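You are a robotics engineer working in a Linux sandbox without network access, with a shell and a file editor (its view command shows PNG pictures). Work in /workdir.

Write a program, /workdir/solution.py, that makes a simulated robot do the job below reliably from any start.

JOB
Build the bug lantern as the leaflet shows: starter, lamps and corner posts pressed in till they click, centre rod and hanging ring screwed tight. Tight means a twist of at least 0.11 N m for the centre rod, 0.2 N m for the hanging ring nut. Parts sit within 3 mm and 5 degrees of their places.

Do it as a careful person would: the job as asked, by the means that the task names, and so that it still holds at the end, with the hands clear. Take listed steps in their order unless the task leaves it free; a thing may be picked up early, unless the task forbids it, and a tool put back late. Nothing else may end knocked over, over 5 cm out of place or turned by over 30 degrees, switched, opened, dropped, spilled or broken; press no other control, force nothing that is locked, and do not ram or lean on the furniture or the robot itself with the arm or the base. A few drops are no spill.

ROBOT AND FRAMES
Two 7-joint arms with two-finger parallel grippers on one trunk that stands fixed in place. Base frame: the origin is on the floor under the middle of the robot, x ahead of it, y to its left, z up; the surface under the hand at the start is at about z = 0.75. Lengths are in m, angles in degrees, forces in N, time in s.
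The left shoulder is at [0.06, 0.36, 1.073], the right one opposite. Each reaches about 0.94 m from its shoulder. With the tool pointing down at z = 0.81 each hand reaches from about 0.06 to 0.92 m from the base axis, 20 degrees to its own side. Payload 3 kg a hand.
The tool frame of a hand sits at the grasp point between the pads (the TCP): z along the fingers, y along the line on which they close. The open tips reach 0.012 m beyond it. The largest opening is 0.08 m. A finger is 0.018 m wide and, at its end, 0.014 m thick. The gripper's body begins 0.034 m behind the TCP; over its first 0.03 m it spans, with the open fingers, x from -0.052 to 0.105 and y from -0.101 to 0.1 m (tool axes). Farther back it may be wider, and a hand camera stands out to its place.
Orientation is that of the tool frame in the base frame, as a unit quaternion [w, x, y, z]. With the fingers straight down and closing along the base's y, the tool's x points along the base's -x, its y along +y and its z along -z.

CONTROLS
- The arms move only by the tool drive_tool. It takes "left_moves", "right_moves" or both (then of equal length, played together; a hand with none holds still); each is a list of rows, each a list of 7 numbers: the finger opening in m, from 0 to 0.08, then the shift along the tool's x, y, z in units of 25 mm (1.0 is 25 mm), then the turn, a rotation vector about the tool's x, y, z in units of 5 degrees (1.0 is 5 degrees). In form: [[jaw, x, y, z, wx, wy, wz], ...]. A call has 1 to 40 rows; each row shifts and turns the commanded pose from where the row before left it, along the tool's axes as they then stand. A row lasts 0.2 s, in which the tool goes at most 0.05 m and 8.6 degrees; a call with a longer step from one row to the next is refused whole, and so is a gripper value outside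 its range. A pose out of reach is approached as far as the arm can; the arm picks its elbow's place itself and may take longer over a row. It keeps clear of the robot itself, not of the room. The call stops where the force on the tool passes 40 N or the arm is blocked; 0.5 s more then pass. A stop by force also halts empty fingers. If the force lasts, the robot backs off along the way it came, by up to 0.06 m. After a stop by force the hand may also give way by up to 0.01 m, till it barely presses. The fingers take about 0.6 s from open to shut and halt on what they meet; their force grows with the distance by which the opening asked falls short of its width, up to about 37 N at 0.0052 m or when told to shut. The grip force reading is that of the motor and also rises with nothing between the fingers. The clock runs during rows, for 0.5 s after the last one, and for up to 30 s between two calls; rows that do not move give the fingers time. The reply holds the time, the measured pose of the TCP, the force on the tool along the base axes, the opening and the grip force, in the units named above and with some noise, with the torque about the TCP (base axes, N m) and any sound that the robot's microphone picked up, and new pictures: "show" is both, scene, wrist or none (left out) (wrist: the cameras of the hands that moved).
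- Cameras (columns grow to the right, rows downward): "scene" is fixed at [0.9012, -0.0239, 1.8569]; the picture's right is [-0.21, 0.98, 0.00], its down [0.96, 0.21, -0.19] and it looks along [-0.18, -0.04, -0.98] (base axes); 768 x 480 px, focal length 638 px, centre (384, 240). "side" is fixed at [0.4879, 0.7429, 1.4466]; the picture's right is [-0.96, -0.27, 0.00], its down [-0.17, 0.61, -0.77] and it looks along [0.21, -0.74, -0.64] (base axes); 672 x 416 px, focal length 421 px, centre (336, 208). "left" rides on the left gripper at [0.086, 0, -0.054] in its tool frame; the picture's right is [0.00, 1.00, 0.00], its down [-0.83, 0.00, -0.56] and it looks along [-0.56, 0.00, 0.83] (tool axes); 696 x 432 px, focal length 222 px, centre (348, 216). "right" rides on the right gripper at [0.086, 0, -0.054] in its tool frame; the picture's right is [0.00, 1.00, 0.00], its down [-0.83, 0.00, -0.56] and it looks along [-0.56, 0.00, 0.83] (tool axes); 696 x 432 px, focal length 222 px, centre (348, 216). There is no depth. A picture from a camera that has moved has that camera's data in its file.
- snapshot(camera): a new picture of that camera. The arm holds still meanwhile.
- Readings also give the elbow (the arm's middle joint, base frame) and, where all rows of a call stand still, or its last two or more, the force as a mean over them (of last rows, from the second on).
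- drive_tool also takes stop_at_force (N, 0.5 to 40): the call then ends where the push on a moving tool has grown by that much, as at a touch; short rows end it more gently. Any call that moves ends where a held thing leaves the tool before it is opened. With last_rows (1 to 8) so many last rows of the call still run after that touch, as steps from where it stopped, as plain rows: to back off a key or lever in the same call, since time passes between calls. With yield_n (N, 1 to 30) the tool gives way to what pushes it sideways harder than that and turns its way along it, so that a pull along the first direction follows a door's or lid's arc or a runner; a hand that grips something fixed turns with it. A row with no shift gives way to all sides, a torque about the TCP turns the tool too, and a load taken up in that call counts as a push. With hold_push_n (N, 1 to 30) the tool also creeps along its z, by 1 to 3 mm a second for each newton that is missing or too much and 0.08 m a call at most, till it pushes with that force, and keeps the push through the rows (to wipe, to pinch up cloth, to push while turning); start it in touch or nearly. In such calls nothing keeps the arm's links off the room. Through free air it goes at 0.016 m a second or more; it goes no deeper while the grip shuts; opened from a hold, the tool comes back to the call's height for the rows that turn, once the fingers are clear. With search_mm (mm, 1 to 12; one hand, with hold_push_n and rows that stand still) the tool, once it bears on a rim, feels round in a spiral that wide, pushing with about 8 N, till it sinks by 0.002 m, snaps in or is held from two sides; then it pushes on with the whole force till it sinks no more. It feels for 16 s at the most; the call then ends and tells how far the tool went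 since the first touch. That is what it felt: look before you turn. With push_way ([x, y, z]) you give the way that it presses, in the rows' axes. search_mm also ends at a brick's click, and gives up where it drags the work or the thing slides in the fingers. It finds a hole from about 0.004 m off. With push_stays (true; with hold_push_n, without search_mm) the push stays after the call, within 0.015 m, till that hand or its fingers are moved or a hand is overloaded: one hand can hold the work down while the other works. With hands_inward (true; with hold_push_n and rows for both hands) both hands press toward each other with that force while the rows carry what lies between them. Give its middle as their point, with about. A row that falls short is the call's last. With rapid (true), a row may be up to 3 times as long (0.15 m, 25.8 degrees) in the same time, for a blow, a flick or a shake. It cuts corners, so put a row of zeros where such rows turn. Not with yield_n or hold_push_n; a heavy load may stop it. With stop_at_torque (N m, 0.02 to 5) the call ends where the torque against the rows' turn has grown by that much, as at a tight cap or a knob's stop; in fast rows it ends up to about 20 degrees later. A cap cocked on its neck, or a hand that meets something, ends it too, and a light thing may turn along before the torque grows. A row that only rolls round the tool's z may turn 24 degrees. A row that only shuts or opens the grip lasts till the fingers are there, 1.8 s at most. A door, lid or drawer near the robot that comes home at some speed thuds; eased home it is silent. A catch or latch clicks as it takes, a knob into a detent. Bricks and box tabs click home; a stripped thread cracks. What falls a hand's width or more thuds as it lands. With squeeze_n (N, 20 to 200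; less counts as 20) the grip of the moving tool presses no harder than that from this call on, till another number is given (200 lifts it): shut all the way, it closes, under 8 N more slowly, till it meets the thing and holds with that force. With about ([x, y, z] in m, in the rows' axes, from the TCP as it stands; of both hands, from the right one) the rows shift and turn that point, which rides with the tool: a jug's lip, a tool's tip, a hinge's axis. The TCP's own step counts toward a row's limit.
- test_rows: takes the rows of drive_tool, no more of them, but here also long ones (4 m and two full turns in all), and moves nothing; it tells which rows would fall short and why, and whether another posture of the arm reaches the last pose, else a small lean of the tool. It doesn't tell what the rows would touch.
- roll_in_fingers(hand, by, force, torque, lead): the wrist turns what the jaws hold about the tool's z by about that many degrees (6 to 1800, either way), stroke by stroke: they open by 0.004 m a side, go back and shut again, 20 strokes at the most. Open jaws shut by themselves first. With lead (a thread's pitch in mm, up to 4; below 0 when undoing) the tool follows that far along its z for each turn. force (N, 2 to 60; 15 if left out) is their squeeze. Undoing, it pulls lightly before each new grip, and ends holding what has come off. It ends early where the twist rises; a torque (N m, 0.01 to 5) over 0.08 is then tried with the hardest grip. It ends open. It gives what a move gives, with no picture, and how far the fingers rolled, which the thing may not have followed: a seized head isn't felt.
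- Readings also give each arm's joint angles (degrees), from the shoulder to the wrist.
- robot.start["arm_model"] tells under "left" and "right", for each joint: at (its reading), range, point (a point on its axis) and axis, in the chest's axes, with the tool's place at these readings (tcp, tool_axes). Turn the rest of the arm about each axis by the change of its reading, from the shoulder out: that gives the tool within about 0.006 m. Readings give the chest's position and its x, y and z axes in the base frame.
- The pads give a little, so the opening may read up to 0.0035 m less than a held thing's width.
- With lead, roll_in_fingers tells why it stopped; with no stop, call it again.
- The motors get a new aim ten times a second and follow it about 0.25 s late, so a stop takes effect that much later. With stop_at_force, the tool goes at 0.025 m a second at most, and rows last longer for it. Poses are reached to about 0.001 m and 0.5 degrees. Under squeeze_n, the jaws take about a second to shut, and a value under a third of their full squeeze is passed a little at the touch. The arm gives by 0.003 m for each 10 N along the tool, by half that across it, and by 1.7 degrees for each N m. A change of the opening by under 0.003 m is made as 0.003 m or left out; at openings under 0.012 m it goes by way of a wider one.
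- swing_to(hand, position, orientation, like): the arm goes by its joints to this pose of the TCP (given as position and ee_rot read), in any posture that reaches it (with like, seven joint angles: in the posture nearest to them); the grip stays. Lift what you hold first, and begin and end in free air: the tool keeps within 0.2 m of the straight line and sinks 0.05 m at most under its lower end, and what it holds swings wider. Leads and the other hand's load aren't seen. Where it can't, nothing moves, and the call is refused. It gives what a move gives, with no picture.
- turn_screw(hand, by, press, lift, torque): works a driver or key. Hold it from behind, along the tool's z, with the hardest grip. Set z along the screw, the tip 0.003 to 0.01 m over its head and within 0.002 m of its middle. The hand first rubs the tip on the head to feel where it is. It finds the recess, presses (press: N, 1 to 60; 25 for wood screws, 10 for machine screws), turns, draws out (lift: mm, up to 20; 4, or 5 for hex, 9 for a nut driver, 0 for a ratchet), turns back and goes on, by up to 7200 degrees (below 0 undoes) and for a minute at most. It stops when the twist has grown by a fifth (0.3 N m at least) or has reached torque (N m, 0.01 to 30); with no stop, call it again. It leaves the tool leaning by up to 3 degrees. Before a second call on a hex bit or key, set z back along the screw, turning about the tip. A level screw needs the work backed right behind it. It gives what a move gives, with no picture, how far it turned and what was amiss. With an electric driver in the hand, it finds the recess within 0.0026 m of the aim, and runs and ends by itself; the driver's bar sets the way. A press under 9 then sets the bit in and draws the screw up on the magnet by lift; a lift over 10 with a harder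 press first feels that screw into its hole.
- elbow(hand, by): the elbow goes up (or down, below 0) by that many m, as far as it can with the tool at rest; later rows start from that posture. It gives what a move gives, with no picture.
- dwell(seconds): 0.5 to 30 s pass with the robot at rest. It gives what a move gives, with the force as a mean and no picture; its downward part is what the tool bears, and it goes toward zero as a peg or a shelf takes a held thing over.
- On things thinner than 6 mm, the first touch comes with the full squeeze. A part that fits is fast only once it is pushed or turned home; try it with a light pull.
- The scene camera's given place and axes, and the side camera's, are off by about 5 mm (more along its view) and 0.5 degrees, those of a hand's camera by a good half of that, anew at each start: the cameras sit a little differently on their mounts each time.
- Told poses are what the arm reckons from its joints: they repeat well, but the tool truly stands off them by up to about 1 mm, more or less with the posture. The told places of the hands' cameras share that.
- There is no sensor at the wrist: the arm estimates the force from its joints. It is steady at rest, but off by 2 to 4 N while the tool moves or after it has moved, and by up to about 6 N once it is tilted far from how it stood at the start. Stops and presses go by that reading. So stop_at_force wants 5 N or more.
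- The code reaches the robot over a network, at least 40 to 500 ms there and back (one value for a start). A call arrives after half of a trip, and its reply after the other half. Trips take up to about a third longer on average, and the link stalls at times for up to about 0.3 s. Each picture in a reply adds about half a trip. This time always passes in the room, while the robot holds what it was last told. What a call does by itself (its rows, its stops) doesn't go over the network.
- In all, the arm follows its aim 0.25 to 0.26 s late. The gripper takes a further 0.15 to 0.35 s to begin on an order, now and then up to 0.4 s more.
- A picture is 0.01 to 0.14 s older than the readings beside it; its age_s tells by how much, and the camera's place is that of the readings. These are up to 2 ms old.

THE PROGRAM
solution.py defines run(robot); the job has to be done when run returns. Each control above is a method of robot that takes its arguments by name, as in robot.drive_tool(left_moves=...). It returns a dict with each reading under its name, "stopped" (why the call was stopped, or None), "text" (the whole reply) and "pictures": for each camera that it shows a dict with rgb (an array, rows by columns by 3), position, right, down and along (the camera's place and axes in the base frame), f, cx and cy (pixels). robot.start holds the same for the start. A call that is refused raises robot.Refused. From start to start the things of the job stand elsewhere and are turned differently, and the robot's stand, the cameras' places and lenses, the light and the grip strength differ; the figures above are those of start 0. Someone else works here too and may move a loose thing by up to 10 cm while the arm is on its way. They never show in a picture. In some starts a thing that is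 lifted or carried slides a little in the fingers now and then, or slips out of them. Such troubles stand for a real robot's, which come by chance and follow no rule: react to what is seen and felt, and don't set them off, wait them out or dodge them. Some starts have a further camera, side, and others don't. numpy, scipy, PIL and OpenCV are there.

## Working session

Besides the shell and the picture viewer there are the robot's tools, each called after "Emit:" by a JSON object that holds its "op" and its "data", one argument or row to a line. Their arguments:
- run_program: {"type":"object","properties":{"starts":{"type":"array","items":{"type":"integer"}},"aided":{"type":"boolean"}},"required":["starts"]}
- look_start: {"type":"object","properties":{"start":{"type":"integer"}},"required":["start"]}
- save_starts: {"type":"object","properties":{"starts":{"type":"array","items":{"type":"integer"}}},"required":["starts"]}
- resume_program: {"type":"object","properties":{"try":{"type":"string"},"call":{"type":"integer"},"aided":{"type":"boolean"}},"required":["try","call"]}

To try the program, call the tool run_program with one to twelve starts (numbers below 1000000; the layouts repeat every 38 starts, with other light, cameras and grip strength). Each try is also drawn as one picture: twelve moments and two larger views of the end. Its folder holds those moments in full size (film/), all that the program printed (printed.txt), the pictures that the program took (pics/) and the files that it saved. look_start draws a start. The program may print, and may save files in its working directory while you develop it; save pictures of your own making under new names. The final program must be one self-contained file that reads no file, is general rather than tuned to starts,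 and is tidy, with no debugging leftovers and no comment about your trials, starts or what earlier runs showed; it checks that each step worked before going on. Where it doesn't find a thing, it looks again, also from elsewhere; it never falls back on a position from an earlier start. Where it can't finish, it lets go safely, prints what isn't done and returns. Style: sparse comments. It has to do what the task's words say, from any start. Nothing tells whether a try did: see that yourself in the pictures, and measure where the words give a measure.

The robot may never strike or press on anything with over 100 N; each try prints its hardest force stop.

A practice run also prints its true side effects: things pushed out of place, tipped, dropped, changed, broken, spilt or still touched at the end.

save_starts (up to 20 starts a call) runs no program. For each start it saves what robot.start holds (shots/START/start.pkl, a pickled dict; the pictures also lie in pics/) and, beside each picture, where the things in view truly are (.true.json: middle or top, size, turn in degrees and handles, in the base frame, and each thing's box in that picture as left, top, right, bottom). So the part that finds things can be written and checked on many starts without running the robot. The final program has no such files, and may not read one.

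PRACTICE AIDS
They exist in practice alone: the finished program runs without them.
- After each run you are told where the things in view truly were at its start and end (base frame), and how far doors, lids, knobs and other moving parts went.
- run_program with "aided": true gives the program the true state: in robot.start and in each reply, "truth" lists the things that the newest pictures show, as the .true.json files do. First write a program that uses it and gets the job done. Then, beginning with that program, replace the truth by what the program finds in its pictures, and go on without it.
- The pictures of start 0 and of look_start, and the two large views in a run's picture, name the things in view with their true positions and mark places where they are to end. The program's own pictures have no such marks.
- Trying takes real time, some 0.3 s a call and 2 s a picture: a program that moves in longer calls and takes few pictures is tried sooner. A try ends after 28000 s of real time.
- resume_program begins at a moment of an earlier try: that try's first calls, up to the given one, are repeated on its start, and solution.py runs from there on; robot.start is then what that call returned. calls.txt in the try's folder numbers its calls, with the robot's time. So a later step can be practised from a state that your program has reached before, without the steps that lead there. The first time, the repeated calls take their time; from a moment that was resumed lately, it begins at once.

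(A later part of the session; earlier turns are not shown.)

Emit:
{"op": "resume_program", "data": {
  "try": "031_start1053",
  "call": 184,
  "aided": true
}}

```text
start 1053: the program ran to its end; ended at 388 s after 10 calls; force stops 0; side effects: none; picture: runs/038_start1053/film.png
truly, at the start (base frame, m): bug lantern base middle [0.693, -0.004, 0.773], turned -81.0 degrees; guard panel middle [0.668, 0.408, 0.806], turned 0.0 degrees; guard panel middle [0.668, 0.358, 0.806], turned 0.0 degrees; guard panel middle [0.668, 0.308, 0.806], turned 0.0 degrees; guard panel middle [0.668, 0.258, 0.806], turned 0.0 degrees; wire grid middle [0.668, 0.204, 0.804], turned 0.0 degrees; wire grid middle [0.668, 0.154, 0.804], turned 0.0 degrees; lantern roof middle [0.685, -0.212, 0.772], turned 0.0 degrees; corner post middle [0.795, 0.16, 0.814], turned 0.0 degrees; corner post middle [0.795, 0.24, 0.814], turned 0.0 degrees; corner post middle [0.795, 0.32, 0.814], turned 0.0 degrees; corner post middle [0.795, 0.4, 0.814], turned 0.0 degrees; violet lamp middle [0.874, -0.292, 0.802], turned 93.0 degrees; violet lamp middle [0.909, -0.395, 0.758], turned 102.0 degrees; lamp starter middle [0.62, -0.405, 0.771], turned 0.0 degrees; centre rod middle [0.805, -0.325, 0.834], turned 0.0 degrees
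truly, at the end (base frame, m): bug lantern base middle [0.655, -0.005, 0.773], turned -92.0 degrees; guard panel middle [0.668, 0.408, 0.806], turned 0.0 degrees; guard panel middle [0.668, 0.358, 0.806], turned 0.0 degrees; guard panel middle [0.668, 0.308, 0.806], turned 0.0 degrees; guard panel middle [0.668, 0.258, 0.806], turned 0.0 degrees; wire grid middle [0.668, 0.204, 0.804], turned 0.0 degrees; wire grid middle [0.668, 0.154, 0.804], turned 0.0 degrees; lantern roof middle [0.685, -0.212, 0.772], turned 0.0 degrees; corner post middle [0.795, 0.16, 0.814], turned 0.0 degrees; corner post middle [0.795, 0.24, 0.814], turned 0.0 degrees; corner post middle [0.795, 0.32, 0.814], turned 0.0 degrees; corner post middle [0.795, 0.4, 0.814], turned 0.0 degrees; violet lamp middle [0.874, -0.292, 0.802], turned 93.0 degrees; violet lamp middle [0.909, -0.395, 0.758], turned 102.0 degrees; lamp starter middle [0.62, -0.405, 0.771], turned 0.0 degrees; centre rod middle [0.655, -0.005, 0.86], turned -17.0 degrees
twist 0.63 [('base', -88.0, [0.655, -0.008, 0.773]), (' rod', -13.0, [0.655, -0.008, 0.86])]
twist 0.37 [('base', -89.0, [0.654, -0.008, 0.773]), (' rod', -14.0, [0.654, -0.008, 0.86])]
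twist 0.4 [('base', -92.0, [0.655, -0.005, 0.773]), (' rod', -17.0, [0.655, -0.005, 0.86])]
```

```bash
cd /workdir; cp tmp/final_037.py solution.py; cmp solution.py runs/037_start1071/solution.py && echo restored
```

```text
restored
```

```bash
cd /workdir; cmp solution.py runs/037_start1071/solution.py && echo "identical to the file of the last batch"; python3 -m py_compile solution.py && echo compiles; wc -l solution.py; grep -n -E "^(import|from) " solution.py; grep -n -E "note\(|log_|[^.]open\(['\"]|pickle|# dev|truth" solution.py; grep -n "print(" solution.py; tail -12 solution.py
```

```text
identical to the file of the last batch
compiles
2315 solution.py
7:import contextlib
8:import functools
9:import itertools
10:from dataclasses import dataclass, replace
12:import cv2
13:import numpy as np
14:from scipy.optimize import least_squares
15:from scipy.spatial import ConvexHull, cKDTree
16:from scipy.spatial.transform import Rotation
2314:        print(f'Stopped: {setback}. Not fitted: {", ".join(undone)}.')
                    self.let_go(hand)
                self.park(hand)


def run(robot):
    job = Job(robot)
    try:
        job.build()
    except (Setback, robot.Refused) as setback:
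        undone = [part.kind.name for part in job.parts if not part.done]
        print(f'Stopped: {setback}. Not fitted: {", ".join(undone)}.')
    job.withdraw()
```

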